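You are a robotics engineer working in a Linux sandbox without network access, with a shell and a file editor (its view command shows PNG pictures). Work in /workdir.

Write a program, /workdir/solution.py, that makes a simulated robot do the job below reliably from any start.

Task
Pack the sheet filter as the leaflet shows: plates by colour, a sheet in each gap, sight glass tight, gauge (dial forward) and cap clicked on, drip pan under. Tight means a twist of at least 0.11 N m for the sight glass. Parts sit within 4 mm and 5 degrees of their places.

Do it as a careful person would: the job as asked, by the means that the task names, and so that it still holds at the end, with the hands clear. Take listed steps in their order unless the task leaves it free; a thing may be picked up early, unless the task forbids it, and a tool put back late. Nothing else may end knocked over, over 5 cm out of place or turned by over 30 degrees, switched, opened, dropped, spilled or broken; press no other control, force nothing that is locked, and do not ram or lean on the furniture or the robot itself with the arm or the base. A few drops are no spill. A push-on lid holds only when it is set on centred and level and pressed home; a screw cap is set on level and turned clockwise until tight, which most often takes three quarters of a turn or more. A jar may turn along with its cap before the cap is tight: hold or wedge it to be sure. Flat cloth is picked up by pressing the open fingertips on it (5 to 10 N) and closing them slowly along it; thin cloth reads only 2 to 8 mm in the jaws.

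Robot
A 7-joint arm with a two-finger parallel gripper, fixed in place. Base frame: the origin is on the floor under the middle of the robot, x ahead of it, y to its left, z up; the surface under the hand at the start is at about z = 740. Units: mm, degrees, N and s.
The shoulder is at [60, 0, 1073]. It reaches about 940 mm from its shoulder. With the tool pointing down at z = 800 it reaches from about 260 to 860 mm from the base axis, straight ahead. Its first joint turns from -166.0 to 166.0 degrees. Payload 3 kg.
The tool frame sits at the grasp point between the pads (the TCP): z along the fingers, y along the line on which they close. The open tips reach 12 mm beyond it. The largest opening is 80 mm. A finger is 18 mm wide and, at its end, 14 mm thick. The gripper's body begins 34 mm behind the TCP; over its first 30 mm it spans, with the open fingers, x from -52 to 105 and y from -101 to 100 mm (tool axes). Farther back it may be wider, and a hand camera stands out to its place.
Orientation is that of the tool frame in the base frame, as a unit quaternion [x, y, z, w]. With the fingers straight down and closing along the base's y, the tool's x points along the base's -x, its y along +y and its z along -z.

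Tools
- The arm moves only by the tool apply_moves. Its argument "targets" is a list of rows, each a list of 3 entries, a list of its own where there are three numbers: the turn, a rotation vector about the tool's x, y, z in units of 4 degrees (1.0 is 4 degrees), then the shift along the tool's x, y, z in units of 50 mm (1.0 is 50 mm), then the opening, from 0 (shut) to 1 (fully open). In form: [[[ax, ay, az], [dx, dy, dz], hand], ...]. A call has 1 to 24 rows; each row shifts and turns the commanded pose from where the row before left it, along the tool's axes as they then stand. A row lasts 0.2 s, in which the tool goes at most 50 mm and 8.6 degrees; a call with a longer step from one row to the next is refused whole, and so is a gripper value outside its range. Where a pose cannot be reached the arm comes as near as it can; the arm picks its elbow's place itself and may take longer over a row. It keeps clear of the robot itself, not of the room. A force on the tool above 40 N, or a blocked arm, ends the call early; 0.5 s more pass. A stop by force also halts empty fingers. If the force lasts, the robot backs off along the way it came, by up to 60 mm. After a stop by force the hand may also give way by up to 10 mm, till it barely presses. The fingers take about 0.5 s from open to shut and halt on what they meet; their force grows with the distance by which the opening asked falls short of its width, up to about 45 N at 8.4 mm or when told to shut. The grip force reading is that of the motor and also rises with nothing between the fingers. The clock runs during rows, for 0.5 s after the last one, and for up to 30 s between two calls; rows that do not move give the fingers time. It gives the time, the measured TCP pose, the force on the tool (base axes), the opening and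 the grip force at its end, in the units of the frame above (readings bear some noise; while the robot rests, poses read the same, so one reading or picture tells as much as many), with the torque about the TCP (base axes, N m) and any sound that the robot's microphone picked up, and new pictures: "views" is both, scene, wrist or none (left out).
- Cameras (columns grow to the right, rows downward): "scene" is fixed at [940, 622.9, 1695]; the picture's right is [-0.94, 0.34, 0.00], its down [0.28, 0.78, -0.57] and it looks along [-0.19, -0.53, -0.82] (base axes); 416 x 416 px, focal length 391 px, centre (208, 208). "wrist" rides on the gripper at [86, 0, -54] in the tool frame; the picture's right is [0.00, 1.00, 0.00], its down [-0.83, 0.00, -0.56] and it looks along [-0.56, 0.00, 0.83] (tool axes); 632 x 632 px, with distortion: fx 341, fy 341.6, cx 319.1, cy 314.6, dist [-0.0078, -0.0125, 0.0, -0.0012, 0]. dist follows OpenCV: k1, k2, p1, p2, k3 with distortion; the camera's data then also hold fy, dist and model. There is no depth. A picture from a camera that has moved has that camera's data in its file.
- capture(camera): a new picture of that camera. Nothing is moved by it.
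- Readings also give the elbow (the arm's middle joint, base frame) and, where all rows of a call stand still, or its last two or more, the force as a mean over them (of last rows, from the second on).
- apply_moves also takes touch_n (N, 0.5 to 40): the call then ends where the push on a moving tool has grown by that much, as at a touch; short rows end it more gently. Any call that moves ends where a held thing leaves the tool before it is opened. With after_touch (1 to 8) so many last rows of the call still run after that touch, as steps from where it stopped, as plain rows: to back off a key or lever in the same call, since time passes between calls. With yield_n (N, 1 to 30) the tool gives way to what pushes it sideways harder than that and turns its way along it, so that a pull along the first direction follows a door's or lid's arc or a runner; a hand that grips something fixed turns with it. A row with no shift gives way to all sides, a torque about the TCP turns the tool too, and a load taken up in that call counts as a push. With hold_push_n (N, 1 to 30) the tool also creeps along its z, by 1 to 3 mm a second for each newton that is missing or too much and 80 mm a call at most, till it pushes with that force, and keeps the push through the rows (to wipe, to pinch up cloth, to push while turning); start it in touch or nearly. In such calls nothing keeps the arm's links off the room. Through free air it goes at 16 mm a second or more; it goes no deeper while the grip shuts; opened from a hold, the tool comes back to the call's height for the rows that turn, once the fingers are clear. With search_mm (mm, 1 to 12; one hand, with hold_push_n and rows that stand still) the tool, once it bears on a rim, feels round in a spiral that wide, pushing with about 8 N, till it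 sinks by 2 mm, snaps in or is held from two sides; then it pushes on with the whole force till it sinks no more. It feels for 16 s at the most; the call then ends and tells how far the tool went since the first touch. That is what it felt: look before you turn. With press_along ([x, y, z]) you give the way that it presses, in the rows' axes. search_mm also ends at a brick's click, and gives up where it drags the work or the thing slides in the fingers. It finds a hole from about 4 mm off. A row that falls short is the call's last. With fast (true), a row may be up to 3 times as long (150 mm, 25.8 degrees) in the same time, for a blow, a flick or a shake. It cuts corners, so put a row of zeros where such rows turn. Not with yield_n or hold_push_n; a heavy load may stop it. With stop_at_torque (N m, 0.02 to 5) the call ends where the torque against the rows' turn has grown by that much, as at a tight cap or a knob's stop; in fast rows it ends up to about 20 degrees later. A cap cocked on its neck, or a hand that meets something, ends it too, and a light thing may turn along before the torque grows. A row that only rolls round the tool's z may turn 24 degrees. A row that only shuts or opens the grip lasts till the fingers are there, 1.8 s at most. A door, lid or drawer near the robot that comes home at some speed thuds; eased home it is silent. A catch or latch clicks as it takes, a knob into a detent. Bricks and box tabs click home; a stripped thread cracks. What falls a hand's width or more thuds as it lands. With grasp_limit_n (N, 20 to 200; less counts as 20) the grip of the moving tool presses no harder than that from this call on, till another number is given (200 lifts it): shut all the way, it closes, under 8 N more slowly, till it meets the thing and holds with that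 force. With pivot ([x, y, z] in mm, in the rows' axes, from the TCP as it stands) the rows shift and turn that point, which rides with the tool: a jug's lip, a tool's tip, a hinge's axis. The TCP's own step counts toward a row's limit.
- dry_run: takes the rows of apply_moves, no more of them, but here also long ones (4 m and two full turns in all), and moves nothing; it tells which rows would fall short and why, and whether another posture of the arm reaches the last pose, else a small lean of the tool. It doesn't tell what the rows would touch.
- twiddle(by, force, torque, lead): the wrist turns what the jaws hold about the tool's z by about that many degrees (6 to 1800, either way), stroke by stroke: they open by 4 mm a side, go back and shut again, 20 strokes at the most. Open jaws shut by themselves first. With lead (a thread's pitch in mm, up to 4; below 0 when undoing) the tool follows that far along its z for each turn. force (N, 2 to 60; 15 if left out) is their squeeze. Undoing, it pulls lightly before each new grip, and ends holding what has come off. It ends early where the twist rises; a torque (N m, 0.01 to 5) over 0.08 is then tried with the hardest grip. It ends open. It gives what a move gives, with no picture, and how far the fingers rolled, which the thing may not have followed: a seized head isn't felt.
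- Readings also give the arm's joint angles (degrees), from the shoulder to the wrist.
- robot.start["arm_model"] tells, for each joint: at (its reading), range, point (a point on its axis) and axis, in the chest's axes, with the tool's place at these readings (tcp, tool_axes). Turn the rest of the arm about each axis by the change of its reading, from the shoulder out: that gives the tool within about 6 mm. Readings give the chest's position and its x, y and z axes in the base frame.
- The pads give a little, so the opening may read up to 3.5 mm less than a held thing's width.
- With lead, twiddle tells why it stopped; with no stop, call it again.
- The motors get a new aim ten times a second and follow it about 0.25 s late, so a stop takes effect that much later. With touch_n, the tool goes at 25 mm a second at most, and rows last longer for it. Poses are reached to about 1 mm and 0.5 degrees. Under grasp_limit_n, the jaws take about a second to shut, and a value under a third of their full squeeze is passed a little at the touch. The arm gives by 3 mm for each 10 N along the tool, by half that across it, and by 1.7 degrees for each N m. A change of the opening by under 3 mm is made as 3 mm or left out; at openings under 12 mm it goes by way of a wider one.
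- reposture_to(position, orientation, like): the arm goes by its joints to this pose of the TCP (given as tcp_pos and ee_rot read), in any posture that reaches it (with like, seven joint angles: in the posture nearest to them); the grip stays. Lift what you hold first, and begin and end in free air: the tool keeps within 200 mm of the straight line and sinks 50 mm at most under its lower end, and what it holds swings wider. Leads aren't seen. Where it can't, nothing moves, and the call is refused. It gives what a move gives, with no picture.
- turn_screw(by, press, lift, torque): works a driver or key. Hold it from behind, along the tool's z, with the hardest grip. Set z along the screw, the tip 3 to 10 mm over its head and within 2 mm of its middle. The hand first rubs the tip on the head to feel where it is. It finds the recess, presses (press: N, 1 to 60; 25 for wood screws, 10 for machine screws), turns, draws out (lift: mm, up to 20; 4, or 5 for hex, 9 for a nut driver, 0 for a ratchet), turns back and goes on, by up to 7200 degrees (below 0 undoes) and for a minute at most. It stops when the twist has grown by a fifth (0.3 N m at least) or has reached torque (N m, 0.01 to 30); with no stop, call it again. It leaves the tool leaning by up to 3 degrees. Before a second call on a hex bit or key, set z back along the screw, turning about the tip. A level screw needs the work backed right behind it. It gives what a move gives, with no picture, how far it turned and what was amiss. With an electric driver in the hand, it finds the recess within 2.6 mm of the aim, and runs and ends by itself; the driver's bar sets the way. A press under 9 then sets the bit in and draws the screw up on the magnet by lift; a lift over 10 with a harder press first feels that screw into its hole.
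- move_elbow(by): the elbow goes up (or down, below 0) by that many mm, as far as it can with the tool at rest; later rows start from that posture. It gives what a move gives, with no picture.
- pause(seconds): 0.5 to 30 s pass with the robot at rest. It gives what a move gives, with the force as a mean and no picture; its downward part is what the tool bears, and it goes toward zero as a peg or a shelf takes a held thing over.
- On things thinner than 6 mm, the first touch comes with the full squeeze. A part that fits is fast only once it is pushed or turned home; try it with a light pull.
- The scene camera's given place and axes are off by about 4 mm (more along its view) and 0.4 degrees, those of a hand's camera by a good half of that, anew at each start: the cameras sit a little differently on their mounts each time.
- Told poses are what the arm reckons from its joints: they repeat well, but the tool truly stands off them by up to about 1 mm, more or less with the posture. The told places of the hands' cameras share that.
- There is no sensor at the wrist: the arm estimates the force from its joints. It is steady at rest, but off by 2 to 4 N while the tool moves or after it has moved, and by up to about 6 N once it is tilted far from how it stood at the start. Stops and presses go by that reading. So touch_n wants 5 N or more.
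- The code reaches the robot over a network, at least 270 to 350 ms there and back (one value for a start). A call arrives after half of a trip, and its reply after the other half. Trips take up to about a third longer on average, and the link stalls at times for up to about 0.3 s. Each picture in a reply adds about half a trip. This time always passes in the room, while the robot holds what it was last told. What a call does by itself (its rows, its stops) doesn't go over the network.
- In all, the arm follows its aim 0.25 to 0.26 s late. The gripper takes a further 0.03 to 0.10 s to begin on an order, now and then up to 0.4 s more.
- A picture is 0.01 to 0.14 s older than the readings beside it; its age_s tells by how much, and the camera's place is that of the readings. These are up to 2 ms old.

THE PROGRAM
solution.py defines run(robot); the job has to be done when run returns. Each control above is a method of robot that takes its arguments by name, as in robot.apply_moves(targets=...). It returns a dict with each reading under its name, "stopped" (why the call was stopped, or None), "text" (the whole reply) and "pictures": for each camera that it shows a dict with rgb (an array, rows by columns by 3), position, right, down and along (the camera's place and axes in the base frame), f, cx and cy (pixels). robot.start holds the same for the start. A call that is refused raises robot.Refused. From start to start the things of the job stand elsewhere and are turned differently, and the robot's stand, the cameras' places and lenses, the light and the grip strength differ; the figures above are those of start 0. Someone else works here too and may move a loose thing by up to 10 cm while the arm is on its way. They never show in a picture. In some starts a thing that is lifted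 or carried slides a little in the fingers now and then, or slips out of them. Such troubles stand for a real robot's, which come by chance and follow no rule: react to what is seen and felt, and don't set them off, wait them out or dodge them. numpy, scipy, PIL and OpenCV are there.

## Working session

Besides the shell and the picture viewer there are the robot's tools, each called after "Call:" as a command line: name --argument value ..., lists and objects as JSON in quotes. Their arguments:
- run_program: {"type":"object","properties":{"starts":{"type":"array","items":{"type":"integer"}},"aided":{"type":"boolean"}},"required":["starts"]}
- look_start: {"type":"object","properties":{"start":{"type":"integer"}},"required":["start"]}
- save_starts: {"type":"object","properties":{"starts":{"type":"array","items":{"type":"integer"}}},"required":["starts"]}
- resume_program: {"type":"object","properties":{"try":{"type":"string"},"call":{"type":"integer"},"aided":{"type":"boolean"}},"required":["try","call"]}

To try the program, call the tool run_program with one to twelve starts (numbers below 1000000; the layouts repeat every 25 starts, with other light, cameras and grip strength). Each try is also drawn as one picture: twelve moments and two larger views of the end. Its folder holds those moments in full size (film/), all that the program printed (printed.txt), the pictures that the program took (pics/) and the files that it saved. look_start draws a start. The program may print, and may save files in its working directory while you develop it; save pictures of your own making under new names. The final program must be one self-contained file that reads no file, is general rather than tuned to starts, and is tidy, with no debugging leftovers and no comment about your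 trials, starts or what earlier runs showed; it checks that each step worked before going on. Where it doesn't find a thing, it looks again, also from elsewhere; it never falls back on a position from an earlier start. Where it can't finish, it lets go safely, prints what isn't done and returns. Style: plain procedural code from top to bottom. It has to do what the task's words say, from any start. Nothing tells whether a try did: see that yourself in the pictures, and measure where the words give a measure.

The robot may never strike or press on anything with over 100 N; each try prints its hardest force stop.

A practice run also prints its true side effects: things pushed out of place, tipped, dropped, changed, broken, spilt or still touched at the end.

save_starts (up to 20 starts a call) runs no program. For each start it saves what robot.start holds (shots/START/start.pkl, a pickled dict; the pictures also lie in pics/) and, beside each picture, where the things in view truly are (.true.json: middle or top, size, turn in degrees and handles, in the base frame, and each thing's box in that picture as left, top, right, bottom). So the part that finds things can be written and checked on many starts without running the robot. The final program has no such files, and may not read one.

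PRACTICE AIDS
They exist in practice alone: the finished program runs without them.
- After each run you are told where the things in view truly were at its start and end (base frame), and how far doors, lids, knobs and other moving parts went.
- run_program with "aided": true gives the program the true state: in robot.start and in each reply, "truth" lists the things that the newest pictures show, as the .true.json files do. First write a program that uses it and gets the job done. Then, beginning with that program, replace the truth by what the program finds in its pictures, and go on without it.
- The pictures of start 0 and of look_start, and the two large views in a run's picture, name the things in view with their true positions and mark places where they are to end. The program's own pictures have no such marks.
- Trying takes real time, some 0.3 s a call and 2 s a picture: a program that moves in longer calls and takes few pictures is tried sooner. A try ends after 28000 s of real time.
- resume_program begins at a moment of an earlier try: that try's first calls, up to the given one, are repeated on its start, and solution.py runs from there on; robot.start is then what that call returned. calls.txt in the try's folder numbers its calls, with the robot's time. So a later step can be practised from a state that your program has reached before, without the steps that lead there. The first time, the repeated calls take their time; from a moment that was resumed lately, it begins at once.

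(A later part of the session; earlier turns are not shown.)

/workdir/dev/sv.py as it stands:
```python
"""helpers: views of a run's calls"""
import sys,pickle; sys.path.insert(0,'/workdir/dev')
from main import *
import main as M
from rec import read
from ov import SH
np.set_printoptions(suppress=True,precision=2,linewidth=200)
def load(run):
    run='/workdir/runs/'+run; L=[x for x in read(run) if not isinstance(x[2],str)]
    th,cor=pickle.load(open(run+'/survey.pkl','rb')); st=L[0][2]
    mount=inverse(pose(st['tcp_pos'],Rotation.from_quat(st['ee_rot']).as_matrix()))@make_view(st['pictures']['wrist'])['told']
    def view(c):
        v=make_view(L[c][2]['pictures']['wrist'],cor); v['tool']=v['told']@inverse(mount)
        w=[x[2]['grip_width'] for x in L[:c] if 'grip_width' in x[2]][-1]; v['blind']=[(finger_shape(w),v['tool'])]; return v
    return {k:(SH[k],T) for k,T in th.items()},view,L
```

View /workdir/view/a.png

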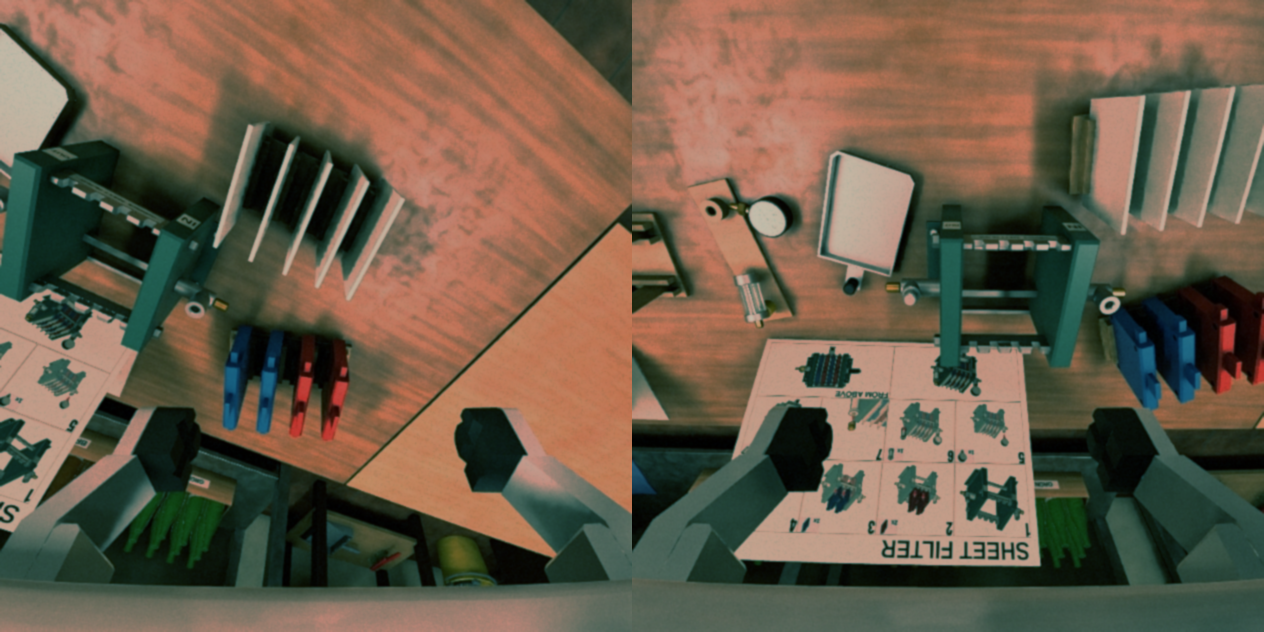

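```bash
cd /workdir && wc -l dev/src/*.py && cat dev/src/e_pictures.py && cat /tmp/g2.py
```

```text
  137 dev/src/a_geometry.py
  177 dev/src/b_shapes.py
  133 dev/src/c_arm.py
  146 dev/src/d_motion.py
   83 dev/src/e_pictures.py
   94 dev/src/f_fitting.py
  173 dev/src/g_search.py
  113 dev/src/h_survey.py
  165 dev/src/i_grips.py
  275 dev/src/j_handling.py
  237 dev/src/k_steps.py
   19 dev/src/z_dev.py
 1752 total

# ---------------------------------------------------------------- pictures

def white_balance(picture):
    """Curves for red, green and blue that undo a strong colour cast, from a picture that shows much of the table.
    Black and white stay as they are."""
    pixels, tones = picture["rgb"][:len(picture["rgb"]) * 3 // 5].reshape(-1, 3), np.arange(256.0)[:, None]
    seen = np.median(pixels[pixels.max(1) > np.percentile(pixels.max(1), 20)], 0).clip(1, 254)
    wanted = seen if np.abs(np.diff(np.log(seen)) + 0.18).max() < 0.22 else np.array([180, 140, 110])
    gain = wanted * (255 - seen) / (seen * (255 - wanted))
    return (255 * gain * tones / (255 + (gain - 1) * tones)).astype(np.float32)


def make_view(picture, correction=np.eye(4), balance=None):
    axes = np.array([picture["right"], picture["down"], picture["along"]], float).T
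    told = pose(picture["position"], Rotation.from_matrix(axes).as_matrix())
    image = cv2.GaussianBlur((white_balance(picture) if balance is None else balance)[picture["rgb"], np.arange(3)], (0, 0), 0.7)
    image *= 190 / np.percentile(image.max(2), 85)
    return dict(told=told, eye=told @ correction, image=image, size=len(image), blind=[],
                focal=np.array([picture["f"], picture.get("fy", picture["f"])]),
                centre=np.array([picture["cx"], picture["cy"]]) - 0.5, distortion=picture.get("dist", [0] * 5))


def finger_shape(opening):
    solids = [box(-22, 22, -104, 104, -110, -32)]
    for s in (-1, 1):
        inner = s * opening / 2
        solids += [box(-10.5, 10.5, inner - s, inner + s * 15.5, -11, 13.5),
                   np.vstack([box(-10.5, 10.5, inner + s * 5, inner + s * 17, -9, -8),
                              box(-13, 13, inner + s * 12, inner + s * 28, -26, -25)]),
                   box(-13, 13, inner + s * 6, inner + s * 28, -40, -23)]
    return make_shape([(None, corners) for corners in solids], 100)


def take_picture(job):
    reply = job["robot"].capture(camera="wrist")
    view = make_view(reply["pictures"]["wrist"], job["correction"], job["balance"])
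    view["tool"] = view["told"] @ inverse(job["mount"])
    view["blind"] = [(finger_shape(width(job)), view["tool"])]
    return view


def project(view, points):
    points, eye = np.asarray(points), view["eye"]
    x, y, depth = eye[:3, :3].T @ (points.reshape(-1, 3) - eye[:3, 3]).T
    x, y = np.clip(np.array([x, y]) / np.maximum(depth, 1), -1.6, 1.6)
    k1, k2, p1, p2, k3 = view["distortion"]
    r = x * x + y * y
    scale = 1 + r * (k1 + r * (k2 + r * k3)) + 2 * (p1 * y + p2 * x)
    pixels = np.array([x * scale + p2 * r, y * scale + p1 * r]).T * view["focal"] + view["centre"]
    return pixels.reshape(points.shape[:-1] + (2,))


def look_at(job, target, distances, bearing=0, pitch=65, name=None):
    """Takes a picture of a point from the best pose near the wanted distance, bearing and pitch.

    The bearing is that of the camera's gaze, counted from the direction in which the arm reaches. Given the name
    of a thing, poses from which other things hide it are avoided. For a point that is out of reach, a nearer one
    has to do."""
    target = np.asarray(target, float)
    outward = np.degrees(np.arctan2(*(target - job["arm"]["point"][0])[1::-1]))
    poses, penalty = [], []
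    for rank, distance in enumerate(distances):
        for aside in (0, -20, 20, -45, 45, -75, 75):
            for steeper in (0, -12, 12, -24, -36):
                gaze = turn(Z, outward + bearing + aside) @ turn(Y, pitch + steeper)
                axes = gaze @ np.array([Y, Z, X]).T @ turn(X, -9)
                poses.append([pose(target - distance * gaze[:, 0], axes) @ inverse(job["mount"])])
                penalty.append(12 * rank + 0.4 * abs(aside) + 0.7 * abs(steeper))
    cost = rate_paths(job, poses, width(job), need=20)[:, 0] + penalty
    if np.isinf(cost.min()):
        nearer = job["arm"]["point"][0] * (1, 1, 0) + turn(Z, outward) @ (600, 0, TABLE + 100) - target
        if np.linalg.norm(nearer) < 60:
            raise Trouble("there is no pose to look from")
        return look_at(job, target + 60 * unit(nearer), distances, bearing, pitch, name)
    for k in np.flatnonzero(np.isfinite(cost)) if name else ():
        shape, T = job["things"][name]
        marks, eye = carry(T, shape["at"][:60]), (poses[k][0] @ job["mount"])[:3, 3]
        seen = ~np.any([hidden(other, place, marks, eye) for other, place in others_than(job, name)], 0)
        cost[k] -= 40 * np.log(seen.mean() + 0.02)
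    travel(job, poses[cost.argmin()][0])
    return take_picture(job)

import glob,os
exec(open('/tmp/g1.py').read().split("V=[view")[0].replace("['wrist']); v['tool']","['wrist'],balance=white_balance(st['pictures']['wrist'])); v['tool']"))
for p in glob.glob('/workdir/shots/*/pics/000_wrist.png')+glob.glob('/workdir/runs/03*/pics/000_wrist.png'):
    b=white_balance(dict(rgb=cv2.imread(p)[:,:,::-1]))
    if abs(b[100]-100).max()>.1: print(p,b[::50])
V=[view(c) for c in (2,4,6)]
r,F=search(V,FILTER,np.array([460,0,740.]),750,[]); print(r,F[:3,3])
known=[(FILTER,F)]
for n,S in (('leaflet',LEAFLET),('plates',PLATE_ROW),('sheets',SHEET_ROW),('pan',PAN),('gauge',GAUGE),('glass',GLASS),('board',BOARD),('cap',CAP)):
    r,T=search(V,S,F[:3,3],450,known) if n in('leaflet','plates','sheets','pan') else search(V,S,F[:3,3]-320*Y,230,known); print(n,round(r,2),T is not None and carry(T,S['middle']).round()); known+=[(S,T)] if T is not None and n!='board' else []
cv2.imwrite('/workdir/view/a.png',np.hstack([np.clip(v['image'][:,:,::-1],0,255) for v in V[:2]]))
```

```bash
cd /workdir && cat dev/src/j_handling.py
```

```text
# ---------------------------------------------------------------- taking and placing

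def confirm(job, name, views, play, least, doubts=()):
    """Whether the pictures show a thing about where it is thought to be, or off that by one of the doubts.
    If so, its pose is brought up to date."""
    (shape, T), others = job["things"][name], others_than(job, name)
    seen, share = max((refine(views, shape, T @ doubt, others, play, (10, 7, 4, 3, 2))
                       for doubt in (pose(), *doubts)), key=lambda found: found[1])
    note(job, f"confirm{len(views)} {name} moved {np.round(apart(seen, T), 1)} colour {colour_share(views, shape, seen, others):.2f}", share, seen)
    keep(job, "confirm", views[-1], name, seen, T)
    if share < least or name in PLATES and colour_share(views, shape, seen, others) < 0.3:
        return False
    job["things"][name] = shape, seen
    return True


def find_dial(job, views):
    """Turns the gauge's model round if the pictures show the dark back where the dial should be."""
    T, evidence = job["things"]["gauge"][1], 0
    for view in views:
        prepare(view, [])
        facing = unit(view["eye"][:3, 3] - carry(T, 52 * Z)) @ T[:3, 1]
        face = carry(T @ flat(0, 11 * np.sign(facing), 52), rod(12, 0 * Y, 0.1 * Y))
        column, row = np.round(project(view, face[in_sight(view, face, others_than(job, "gauge"))])).astype(int).T
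        evidence += facing ** 3 * (view["colours"][COLOURS.index("black"), row, column] / 255 - 0.4).sum()
    log(job, f"dial {evidence:.1f}")
    job["things"]["gauge"] = GAUGE, T @ flat(0, 0, 0, 180 * (evidence < -0.3))


def locate(job, name):
    """Looks at a thing from two sides. If it isn't where it was, searches for it and looks at it again."""
    square_up(job, name)
    shape = job["things"][name][0]
    set_opening(job, 80)
    distances = 3 * shape["radius"] * np.array([1, 1.25, 1.6]) + 60 * (shape["radius"] < 70)
    for searched in (False, True):
        centre = middle_of(job, name)
        views = look_round(job, centre, distances, (-45, 45), name=name)
        if confirm(job, name, views, shape["play"], 0.55, shape["doubts"]) or searched:
            break
        find(job, name, shape, views + [look_at(job, centre, (330, 400), pitch=80)], centre, 150)
    if shape is GAUGE:
        find_dial(job, views)
    square_up(job, name)


def come_in(job, name, tool, aside):
    """Feels the way down to a tool pose from a little above it."""
    slide(job, way_out(job, tool, 30, aside))
    if aside and feel_to(job, way_out(job, tool, 17, aside)) > 2.5 or feel_to(job, tool) > 2.5:
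        job["hindered"].append(tool)
        raise Trouble(f"something is in the fingers' way to the {name}")


def go_out(job, aside=0):
    tool = job["aim"]
    for distance in (17, 50) if aside else (50,):
        slide(job, way_out(job, tool, distance, aside), 15)


def close_in(job, name, grip):
    """Brings the open fingers round a thing, after a last look at it from close by."""
    set_opening(job, grip["opening"])
    travel(job, way_out(job, job["things"][name][1] @ grip["pose"], 50, grip["aside"]))
    if not confirm(job, name, [take_picture(job)], (3, 3, 0, 0, 0, 3), 0.4):
        raise Trouble(f"the {name} is not where it was")
    come_in(job, name, job["things"][name][1] @ grip["pose"], grip["aside"])


def take_hold(job, name, grip):
    close_in(job, name, grip)
    set_opening(job, 0)
    if not has_hold(job, grip["thickness"]):
        set_opening(job, grip["opening"])
        raise Trouble(f"the fingers missed the {name}")
    shape, T = job["things"].pop(name)
    job["held"] = grip | dict(name=name, shape=shape, pose=inverse(grip["pose"]), origin=T)


def check_hold(job):
    if not has_hold(job, job["held"]["thickness"]):
        raise Trouble(f"the {job['held']['name']} slipped out of the fingers")


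def carrying(job, goal, height=0):
    """The tool pose that brings the held thing to a pose, or to a height above it."""
    return raised(goal @ inverse(job["held"]["pose"]), height)


def fit_in_hand(view, shape, expected, others):
    """The pose of a held thing, which may have slid and turned between the pads, and how well it fits."""
    tool, best = view["tool"], (-np.inf, 0, expected)
    down, closing, dial = unit(-tool[2, :3] * (1, 0, 1)), tool[:3, 1], expected[:3, 1]
    axes, play = tool[:3, :3], (1.5, 0.3, 1.5, 0.3, 2, 0.3)
    if shape is GAUGE and abs(dial @ closing) < 0.5:
        axes, play = np.c_[np.cross(closing, dial), closing, dial], (1.5, 0.3, 1, 0.3, 0.5, 3)
    for sunk, angle in [(sunk, angle) for sunk in range(0, 22, 3) for angle in (0, -4, 4, -9, 9, -15, 15)]:
        guess = tool @ pose(sunk * down, turn(Y, angle)) @ inverse(tool) @ expected
        T, share = refine([view], shape, guess, others, play, (14, 8, 5, 3, 2), axes)
        merit = share - 0.003 * sum(apart(T, expected)) - 0.08 * bool(sunk or angle)
        if merit > best[0]:
            best = merit, share, T
        if best[0] > 0.85:
            break
    return best[1:]


def look_in_hand(job):
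    """Sees how the thing sits between the fingers, in case it has slid."""
    check_hold(job)
    view, held = take_picture(job), job["held"]
    share, T = fit_in_hand(view, held["shape"], view["tool"] @ held["pose"], list(job["things"].values()))
    log(job, f"in hand {held['name']} {share:.2f} {(c := inverse(view['tool']) @ T @ inverse(held['pose']))[:3, 3].round(1)} {rotation_vector(c[:3, :3]).round(1)}")
    keep(job, "hand", view, held["name"], T, view["tool"] @ held["pose"])
    if share > 0.3:
        held["pose"] = inverse(view["tool"]) @ T


def release(job):
    """Eases off, opens the fingers a little and draws the hand back."""
    held, job["held"] = job["held"], None
    job["things"][held["name"]] = held["shape"], tool_pose(job) @ held["pose"]
    slide(job, raised(job["aim"], np.clip((tool_pose(job) - job["aim"])[2, 3], 0, 1.5)))
    set_opening(job, held["thickness"] + held["shape"]["release"])
    go_out(job, held["aside"])


def set_down(job, goal, nudges=((0, 0),), slack=9, ledge=TABLE):
    """Lowers the held thing to a pose, or till the fingertips are at the height of a ledge. If it meets something on
    the way, lifts it and tries again a little aside."""
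    for x, y in nudges:
        look_in_hand(job)
        aim, lift = goal @ flat(x, y, 0), job["held"]["shape"]["lift"]
        slide(job, carrying(job, aim, lift))
        slide(job, carrying(job, aim, lift - 22))
        tips = carry(carrying(job, aim), box(-9, 9, 0, 0, 12, 12))[:, 2].min()
        left = feel_to(job, carrying(job, aim, max(-1.5, ledge - tips)))
        check_hold(job)
        log(job, f"set down left {left:.1f} over {height_over(job, goal):.1f}")
        if left < slack:
            return
        slide(job, carrying(job, aim, lift))
    raise Trouble(f"the {job['held']['name']} doesn't go down")


def let_go(job):
    """Frees the hand after trouble. A thing that is still held is put back where it came from."""
    held = job["held"]
    if held and has_hold(job, held["thickness"]):
        home = job["homes"].get(held["name"], held["origin"])
        try:
            slide(job, raised(job["aim"], 25))
            travel(job, carrying(job, home, held["shape"]["lift"]))
            set_down(job, home, ((0, 0), (1, 0), (-1, 0)))
        except Trouble:
            feel_to(job, raised(job["aim"], TABLE + 15 - job["aim"][2, 3]))
    if held:
        release(job)
    else:
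        back_off(job)


def move(job, name, take, place, target, finish=set_down):
    """Takes a thing, carries it to a pose unless it sits there already, and fits it there."""
    there = misplacement(job, name, target)[0] < 8
    take_hold(job, name, take)
    log(job, f"took {name} lean {take['lean']} drop {take['drop']} o{take['opening']}")
    held = job["held"]
    held.update(pose=inverse(place["pose"]), origin=held["origin"] @ take["pose"] @ inverse(place["pose"]))
    if not there or apart(held["origin"], target)[1] > 8:
        slide(job, raised(job["aim"], held["shape"]["lift"]), 20)
        check_hold(job)
        travel(job, carrying(job, target, held["shape"]["lift"]))
    finish(job, target)
    release(job)


def drag(job, name, grip, shift):
    """Presses the fingers on a thing and draws it, with whatever lies on it, along the table."""
    names, tool = on_top_of(job, name), job["things"][name][1] @ grip["pose"]
    log(job, f"room: drag {names} {(inverse(on_filter(job, 0, 0, 0))[:3, :3] @ shift).round()} lean {grip['lean']}")
    set_opening(job, grip["opening"])
    travel(job, way_out(job, tool, 50, grip["aside"]))
    come_in(job, name, raised(tool, 3), grip["aside"])
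    push = dict(press_along=(-tool[2, :3]).tolist())
    send(job, rest_rows(job, 6), hold_push_n=8, **push)
    start = job["aim"] = tool_pose(job)
    slide(job, pose(shift) @ start, 4, hold_push_n=8, **push)
    send(job, rest_rows(job, 5), hold_push_n=1, **push)
    job["aim"] = tool_pose(job)
    job["things"] = shifted(job, names, (job["aim"] - start)[:3, 3] * (1, 1, 0))["things"]
    slide(job, raised(job["aim"], 3))
    go_out(job, grip["aside"])


def set_aside(job, other, name, wanted, ease):
    """Sets another part down where it leaves a thing as easy to take as is hoped for."""
    locate(job, other)
    shape, T = job["things"][other]
    here = rate_grips(job, other, T, shape["grips"])
    ways = [(*link(here, rate_grips(job, other, stand, shape["grips"], need=2)), stand)
            for stand in free_stands(job, other)]
    for cost, take, place, stand in sorted(ways, key=lambda way: way[0]):
        if take and ease_of(job | dict(things=job["things"] | {other: (shape, stand)}), name, wanted) >= ease:
            log(job, f"room: aside {other} {cost:.0f}")
            return move(job, other, take, place, stand)
    raise Trouble(f"the {other} can't be set aside")


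def make_room(job, name, goal):
    """Makes a thing easier to take: draws it, or its holder, along the table, or sets a part beside it aside."""
    base = next((base for base in job["things"] if name in on_top_of(job, base)[1:]), name)
    wanted = rate_grips(job, name, goal, job["things"][name][0]["grips"], True)
    options = [(ease_of(shifted(job, on_top_of(job, base), shift), name, wanted), drag, base, grip, shift)
               for grip, shift in plan_drags(job, base)]
    for other in [other for other in job["left"][-3:] if other != name and other in job["things"]]:
        without = job | dict(things={key: thing for key, thing in job["things"].items() if key != other})
        hope = 0.7 * ease_of(without, name, wanted)
        options.append((hope, set_aside, other, name, wanted, hope))
    ease, action, *details = max(options, key=lambda option: option[0], default=(0, None))
    if ease <= ease_of(job, name, wanted):
        raise Trouble(f"there is no way to hold the {name}")
    action(job, *details)


def misplacement(job, name, goal):
    """How far a thing is from its place, and by what angle it is turned. Round things may face any way, and a sheet
    is judged by the part of it that shows."""
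    shape, T = job["things"][name]
    angle = angle_between(T[:3, 2], goal[:3, 2]) if shape is GLASS or shape is CAP else apart(T, goal)[1]
    spot = 105 * Z if shape is SHEET else shape["middle"]
    return np.linalg.norm(carry(T, spot) - carry(goal, spot)), angle


def pan_on_its_way(job):
    """Whether the pan stands in line with the gap under the filter. Once it is well inside, the gap guides it."""
    local = inverse(on_filter(job, 0, 0, 0)) @ job["things"]["drip pan"][1]
    limit = 15 if local[1, 3] > -135 else 6
    return PAN_ENTRY - 8 < local[1, 3] < 0 and abs(local[0, 3]) < limit and abs(yaw_of(local)) < 0.7 * limit


def in_place(job, name, goal):
    distance, angle = misplacement(job, name, goal)
    log(job, f"off {distance:.1f} {angle:.1f}")
    return pan_on_its_way(job) if name == "drip pan" else distance < 3.2 and angle < 4


def bring(job, name, goal, finish, most_lean=180):
    """Gets a thing to its place, beginning anew from wherever it is seen after anything goes wrong."""
    reason = f"the {name} is not seen in its place"
    for _ in range(10):
        fitted = finish in (slot_in, set_down)
        try:
            cost, take, place, target = plan_move(job, name, goal, most_lean)
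            if np.isinf(cost):
                make_room(job, name, goal)
            elif target is not goal:
                move(job, name, take, place, target)
            else:
                move(job, name, take, place, goal, finish)
                fitted = True
                seen = name not in SHEETS and confirm(job, name, [take_picture(job)], (0.6,) * 5 + (2,), 0.4)
                if seen and in_place(job, name, goal):
                    job["things"][name] = job["things"][name][0], goal
                    return
        except Trouble as trouble:
            log(job, "TROUBLE", trouble)
            reason = str(trouble)
            let_go(job)
        locate(job, name)
        if fitted and in_place(job, name, goal):
            return
    raise Trouble(reason)
```

```bash
cd /workdir && cat dev/src/f_fitting.py dev/src/g_search.py; cat /tmp/g1.py
```

```text
# ---------------------------------------------------------------- fitting models to pictures

def sample(image, pixels):
    spots = pixels.reshape(len(pixels), -1, 2).astype(np.float32)
    values = [cv2.remap(image, spots[k:k + 30000], None, cv2.INTER_LINEAR, borderMode=cv2.BORDER_REPLICATE)
              for k in range(0, len(spots), 30000)]
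    return np.concatenate(values).reshape(pixels.shape[:-1] + image.shape[2:])


def hidden(shape, T, points, eye):
    """Which points the thing hides from the eye."""
    points, eye = carry(inverse(T), points), carry(inverse(T), eye)
    covered = np.zeros(len(points), bool)
    sight = unit(points - eye)
    near = np.flatnonzero(np.linalg.norm(np.cross(shape["middle"] - eye, sight), axis=1) < shape["radius"])
    for faces in shape["faces"] if len(near) else ():
        here = points[near] @ faces[:, :3].T + faces[:, 3] + 0.3
        there = faces[:, :3] @ eye + faces[:, 3] + 0.3
        share = here / (here - there + 1e-12)
        enters = np.where(here > there, share, 0).max(1)
        leaves = np.where(here < there, share, 1).min(1)
        covered[near] |= np.maximum(enters, 0) < np.minimum(leaves, 1)
    return covered


def in_sight(view, points, things):
    pixels = project(view, points)
    seen = ((pixels > 5) & (pixels < view["size"] - 6)).all(1) & (carry(inverse(view["eye"]), points)[:, 2] > 15)
    for shape, T in [*view["blind"], *things]:
        seen[seen] = ~hidden(shape, T, points[seen], view["eye"][:3, 3])
    return seen


def outline(view, shape, T, others):
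    """Points and directions of the thing's edges that the picture should show."""
    sight = unit(carry(inverse(T), view["eye"][:3, 3]) - shape["at"])
    f1, f2 = (sight * shape["n1"]).sum(1), (sight * shape["n2"]).sum(1)
    sharp = (shape["n1"] * shape["n2"]).sum(1) < 0.9
    picked = np.flatnonzero((f1 * f2 < 0) | (sharp & (np.minimum(f1, f2) > 0.12)))
    picked = picked[in_sight(view, carry(T, shape["at"][picked]), [(shape, T), *others])]
    return carry(T, shape["at"][picked]), shape["along"][picked] @ T[:3, :3].T


def find_edges(view, points, along, reach):
    """For each point: the way to the nearest edge in pixels, its weight, and pixels gained per mm of shift."""
    pixels = project(view, points)
    tangent = unit(project(view, points + along) - pixels)
    normal = tangent[:, ::-1] * (1, -1)
    steps = np.arange(-reach - 1.5, reach + 1.51, 0.5)
    line = pixels[:, None] + steps[:, None] * normal[:, None]
    profile = sum(sample(view["image"], line + s * tangent[:, None]) for s in (-1.5, 0, 1.5)) / 3
    slope = np.linalg.norm(profile[:, 2:] - profile[:, :-2], axis=2)
    left, middle, right, steps = slope[:, :-2], slope[:, 1:-1], slope[:, 2:], steps[2:-2]
    merit = np.where((middle >= left) & (middle > right), np.sqrt(middle) * np.exp(-(steps / reach) ** 2), 0)
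    best = np.arange(len(pixels)), merit.argmax(1)
    a, b, c = left[best], middle[best], right[best]
    offset = steps[best[1]] + 0.25 * np.clip((a - c) / np.minimum(a - 2 * b + c, -1e-6), -2, 2)
    weight = np.where(merit[best] > 0, np.clip((b - 2.5) / 10, 0, 1), 0)
    gain = np.stack([((project(view, points + 0.1 * e) - pixels) * normal).sum(1) * 10 for e in np.eye(3)], 1)
    return offset, weight, gain


def refine(views, shape, T, others, play, reaches=(6, 4, 3, 2, 2), axes=np.eye(3), camera_play=(0,) * 6):
    """Fits a pose to the pictures. Gives it, and the share of its edges that were found in place.

    play tells how far the thing may shift along and turn about the given axes, camera_play the same
    for the camera on its mount."""
    scale = np.r_[play, camera_play] * np.tile(np.repeat([1, np.pi / 180], 3), 2)
    total, share = np.zeros(12), 0.0
    for reach in reaches:
        middle, rows = carry(T, shape["middle"]), []
        for view in views:
            points, along = outline(view, shape, T, others)
            if len(points):
                offset, weight, gain = find_edges(view, points, along, reach)
                eye = view["eye"]
                rows.append(np.c_[gain @ axes, np.cross(points - middle, gain) @ axes, -gain @ eye[:3, :3],
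                                  -np.cross(points - eye[:3, 3], gain) @ eye[:3, :3], offset, weight])
        if sum(map(len, rows)) < 12:
            return T, 0.0
        rows = np.vstack(rows)
        rates, offset, weight, step = rows[:, :12] * scale, rows[:, 12], rows[:, 13], np.zeros(12)
        for _ in range(5):
            trust = weight / (1 + ((offset - rates @ step) / (0.3 * reach)) ** 2)
            step = np.linalg.solve(rates.T * trust @ rates + 4 * np.eye(12), rates.T * trust @ offset - 4 * total)
        share = (weight * (np.abs(offset - rates @ step) < 1.2)).mean()
        total, step = total + step, step * scale
        swing = Rotation.from_rotvec(axes @ step[3:6]).as_matrix()
        T = pose(middle + axes @ step[:3], swing) @ pose(-middle) @ T
        for view in views:
            view["eye"] = view["eye"] @ pose(step[6:9], Rotation.from_rotvec(step[9:]).as_matrix())
    return T, share


# ---------------------------------------------------------------- searching pictures

def ramp(values, low, high):
    return np.clip((values - low) / (high - low), 0, 1)


def as_bytes(maps):
    return np.array([np.uint8(255 * values + 0.5) for values in maps])


def colour_maps(image):
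    """How much each pixel looks like each colour. Hues and brightness are counted from those of the table's wood."""
    r, g, b = np.moveaxis(np.log(image + 3), 2, 0)
    wood = (np.abs(g - r + 0.35) < 0.25) & (np.abs(b - g + 0.35) < 0.27) & (r > 4.1)
    wood[len(image) * 2 // 3:] = False
    green, blue, light = [tone - (np.median(tone[wood]) if wood.mean() > 0.05 else usual)
                          for tone, usual in ((g - r, -0.28), (b - g, -0.33), (g, 4.9))]
    maps = dict(green=ramp(green, 0.26, 0.38) * ramp(blue, 0.42, 0.3),
                red=ramp(green, -0.03, -0.18) * ramp(blue - green, 0.25, 0.4),
                blue=ramp(blue, 0.36, 0.48) * ramp(green, 0.25, 0.4),
                grey=ramp(green + blue, 0.1, 0.28) * ramp(green, 0.45, 0.33) * ramp(light, -1.2, -0.7)
                * ramp(blue, -0.06, 0.04),
                yellow=ramp(green - blue, 0.15, 0.35) * ramp(light, -0.1, 0.2),
                brass=ramp(green - blue, 0.12, 0.35),
                pale=ramp(green, -0.02, 0.07) * ramp(green - blue, 0.0, 0.1) * ramp(light, -0.4, -0.1),
                brown=ramp(green, 0.0, -0.15) * ramp(light, -0.2, -0.6))
    maps["wood"] = 1 - np.maximum.reduce([maps[c] for c in ("green", "blue", "grey", "pale")])
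    maps["white"] = maps["grey"] * ramp(light, -0.45, -0.1)
    maps["black"] = (ramp(light - 0.45 * maps["grey"], -0.55, -0.9)
                     * (1 - np.maximum.reduce([maps[c] for c in ("green", "red", "blue")])))
    return as_bytes([maps[colour] for colour in COLOURS])


def edge_maps(image):
    """For twelve directions, how clearly an edge runs that way at or near each pixel."""
    dy, dx = np.gradient(image, axis=(0, 1))
    c, s = (dx * dx - dy * dy).sum(2), (2 * dx * dy).sum(2)
    square = np.hypot(c, s) + 1e-6
    strength = ramp(np.sqrt(square), 2.5, 9)
    agreement = (-(c * np.cos(t) + s * np.sin(t)) / square for t in np.arange(12) * np.pi / 6)
    return as_bytes(cv2.blur(cv2.dilate(np.float32(strength * ramp(a, 0.6, 0.93)), np.ones((3, 3))), (3, 3))
                    for a in agreement)


def prepare(view, things):
    """Adds to a view what a search needs: its maps, and which pixels show neither the hand nor a known thing."""
    if "colours" not in view:
        view.update(colours=colour_maps(view["image"]), edges=edge_maps(view["image"]))
    free = view["free"] = np.zeros((view["size"],) * 2, np.uint8)
    free[1:-1, 1:-1] = 1
    for shape, T in [*view["blind"], *things]:
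        for _, corners in shape["solids"]:
            pixels = project(view, carry(T, np.vstack(corners[:, None] + corners) / 2))
            cv2.fillConvexPoly(free, cv2.convexHull(pixels.astype(np.int32)), 0)


def read_maps(view, maps, layer, pixels, counted):
    """The mean of the maps' values at the counted pixels that are free, and the share of them that is free."""
    column, row = np.moveaxis(np.clip(pixels + 0.5, 0, view["size"] - 1).astype(int), -1, 0)
    free = counted & (view["free"][row, column] > 0)
    values = view[maps][layer, row, column] / 255
    return (values * free).sum(1) / (free.sum(1) + 0.1), free.sum(1) / (counted.sum(1) + 0.1)


def agreed(values, weights):
    """A mean over views that is high only if none of them speaks against it, and enough of them show the thing."""
    total = np.sum(weights, 0)
    mean = np.exp((np.log(np.add(values, 0.1)) * weights).sum(0) / (total + 1e-6)) - 0.1
    return mean * ramp(total / min(len(weights), 2), 0.1, 0.7)


def rate_poses(views, shape, axes, places, rough=False):
    """How well colours and edges in the pictures agree with the thing, turned by axes, at each of the places."""
    values, weights = [], []
    picked = np.linspace(0, len(shape["spots"]) - 1, 40 if rough else 150).astype(int)
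    spots, normals = shape["spots"][picked] @ axes.T, shape["normals"][picked] @ axes.T
    colours = shape["colours"][picked]
    beside = colours == COLOURS.index("wood")
    at, along, n1, n2 = [shape[key][:700] @ axes.T for key in ("at", "along", "n1", "n2")]
    for view in views:
        sight = unit(view["eye"][:3, 3] - places - axes @ shape["middle"])
        pixels, facing = project(view, places[:, None] + spots), sight @ normals.T > 0.15
        value, weight = read_maps(view, "colours", colours, pixels, facing & ~beside)
        if (colours != colours[0]).any():
            value = np.sqrt(value * read_maps(view, "colours", colours, pixels, facing & (colours == colours[0]))[0])
        if beside.any():
            bare, share = read_maps(view, "colours", colours, pixels, facing & beside)
            value *= 1 - (1 - bare) * ramp(share, 0, 0.3)
        if not rough:
            f1, f2 = sight @ n1.T, sight @ n2.T
            shown = (f1 * f2 < 0) | (((n1 * n2).sum(1) < 0.9) & (np.minimum(f1, f2) > 0.12))
            some = np.flatnonzero(shown.mean(0) > 0.15)[:90]
            pixels = project(view, places[:, None] + at[some])
            run = project(view, places[:, None] + at[some] + along[some]) - pixels
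            layer = np.round(np.arctan2(run[..., 1], run[..., 0]) * 12 / np.pi).astype(int) % 12
            value *= 0.3 + 0.7 * read_maps(view, "edges", layer, pixels, shown[:, some])[0]
        values.append(value)
        weights.append(weight ** 2)
    return agreed(values, weights)


def colour_share(views, shape, T, others):
    """How much of the thing's surface in sight has the right colour."""
    points, normals, values, weights = carry(T, shape["spots"]), shape["normals"] @ T[:3, :3].T, [], []
    own = shape["colours"] != COLOURS.index("wood")
    for view in views:
        if "colours" not in view:
            prepare(view, [])
        facing = (unit(view["eye"][:3, 3] - points) * normals).sum(1) > 0.15
        facing &= ~hidden(shape, T, points, view["eye"][:3, 3])
        seen = facing & in_sight(view, points, others)
        column, row = np.round(project(view, points[seen])).astype(int).T
        values.append(view["colours"][shape["colours"][seen], row, column].sum() / 255 / (seen.sum() + 0.1))
        weights.append((seen & own).sum() / ((facing & own).sum() + 0.1))
    return agreed(values, weights)


def propose(views, shape, centre, reach, others, count):
    """The likeliest poses of a thing that lies in one of its rests, turned any way, within reach of a point."""
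    solid = [(other, T) for other, T in others if "holder" not in other]
    for view in views:
        prepare(view, solid)
    step = np.clip(shape["radius"] / 14, 5, 14)
    grid = np.mgrid[-reach:reach:step, -reach:reach:step, :1].reshape(3, -1).T
    grid = grid[np.linalg.norm(grid, axis=1) < reach] + (centre[0], centre[1], TABLE)
    probes = np.mgrid[-1:2, -1:2, :1].reshape(3, -1).T * shape["radius"] * 0.3
    found = []
    for rest, span in shape["rests"]:
        middle = carry(rest, shape["middle"])
        pixels = [project(view, grid[:, None] + middle[2] * Z + probes) for view in views]
        tint = agreed(*zip(*[read_maps(view, "colours", shape["colours"][0], at, np.ones(at.shape[:2], bool))
                             for view, at in zip(views, pixels)]))
        likely = grid[np.argsort(-tint)[:min(2500, (tint > 0.05).sum())]]
        for yaw in np.arange(0, span, np.degrees(1.5 * step / shape["radius"])) if len(likely) else ():
            T = flat(0, 0, 0, yaw) @ pose(-middle * (1, 1, 0)) @ rest
            places = likely[np.argsort(-rate_poses(views, shape, T[:3, :3], likely + T[:3, 3], rough=True))[:120]]
            rating = rate_poses(views, shape, T[:3, :3], places + T[:3, 3])
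            found += [(rating[k], pose(places[k]) @ T) for k in np.argsort(-rating)[:count]]
    kept = []
    for _, T in sorted(found, key=lambda pair: -pair[0]):
        marks = carry(T, shape["at"][:40])
        gaps = [np.linalg.norm(marks - other, axis=1).max() for _, other in kept]
        alike = sum(np.linalg.norm((marks - other).mean(0)) < 0.5 * shape["radius"] for _, other in kept)
        if min(gaps, default=np.inf) > 2.5 * step and alike < count / 2 and distance_to(solid, marks).min() > -step:
            kept.append((T, marks))
        if len(kept) == count:
            break
    return [T for T, _ in kept]


def fit(views, shape, T, others, play=None):
    """Refines a pose. Gives how well the thing then fits the pictures, and the pose."""
    reaches = (10, 7, 4, 3, 2) if shape["radius"] > 120 else (7, 5, 3, 2, 2)
    T, share = refine(views, shape, T, others, play or shape["play"], reaches)
    return share * colour_share(views, shape, T, others), T


def best_of(found):
    return max(found, key=lambda pair: pair[0], default=(0.0, None))


def search(views, shape, centre, reach, others, count=14):
    """How well the thing fits the pictures at the best of its likely poses, and that pose."""
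    found = [fit(views, shape, T, others) for T in propose(views, shape, centre, reach, others, count)]
    hops = np.clip(shape["radius"] / 16, 2.5, 9) * np.array(ways_round(30))
    for doubts, ring in ((shape["doubts"], []), ([], hops[::2]), ([], hops[1::2])):
        rating, T = best_of(found)
        if rating > 0.1:
            guesses = [T @ doubt for doubt in doubts] + [pose(turn(Z, yaw_of(T)) @ hop) @ T for hop in ring]
            found += [fit(views, shape, guess, others) for guess in guesses]
    return best_of(found)
import sys; sys.path.insert(0,'/workdir/dev')
from sv import *
run='/workdir/runs/037_start1034'; L=[x for x in read(run) if not isinstance(x[2],str)]; st=L[0][2]
mount=inverse(pose(st['tcp_pos'],Rotation.from_quat(st['ee_rot']).as_matrix()))@make_view(st['pictures']['wrist'])['told']
def view(c):
    v=make_view(L[c][2]['pictures']['wrist']); v['tool']=v['told']@inverse(mount); v['blind']=[(finger_shape(80),v['tool'])]; return v
V=[view(c) for c in (2,4,6)]
th=pickle.load(open('/workdir/dev/surveys/9.pkl','rb'))[0] if __import__('os').path.exists('/workdir/dev/surveys/9.pkl') else pickle.load(open('/workdir/dev/surveys/84.pkl','rb'))[0]
F=th['filter']; print(F)
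if __name__=='__main__':
  print(refine(V,FILTER,F,[],FILTER['play'],(10,7,4,3,2))[1],colour_share(V,FILTER,F,[]))
  for v in V:
    P=carry(F,FILTER['spots']); N=FILTER['normals']@F[:3,:3].T; f=((unit(v['eye'][:3,3]-P)*N).sum(1)>0.15)&in_sight(v,P,[(FILTER,F)])
    c,r=np.round(project(v,P[f])).astype(int).T; im=v['image']; R,G,B=np.moveaxis(np.log(im+3),2,0)
    wood=(np.abs(G-R+0.35)<0.25)&(np.abs(B-G+0.35)<0.27)&(R>4.1); wood[len(im)*2//3:]=False
    g0,b0=np.median((G-R)[wood]),np.median((B-G)[wood])
    print(wood.mean(),g0,b0,'green',np.percentile((G-R)[r,c]-g0,[10,50,90]),'blue',np.percentile((B-G)[r,c]-b0,[10,50,90]))
```

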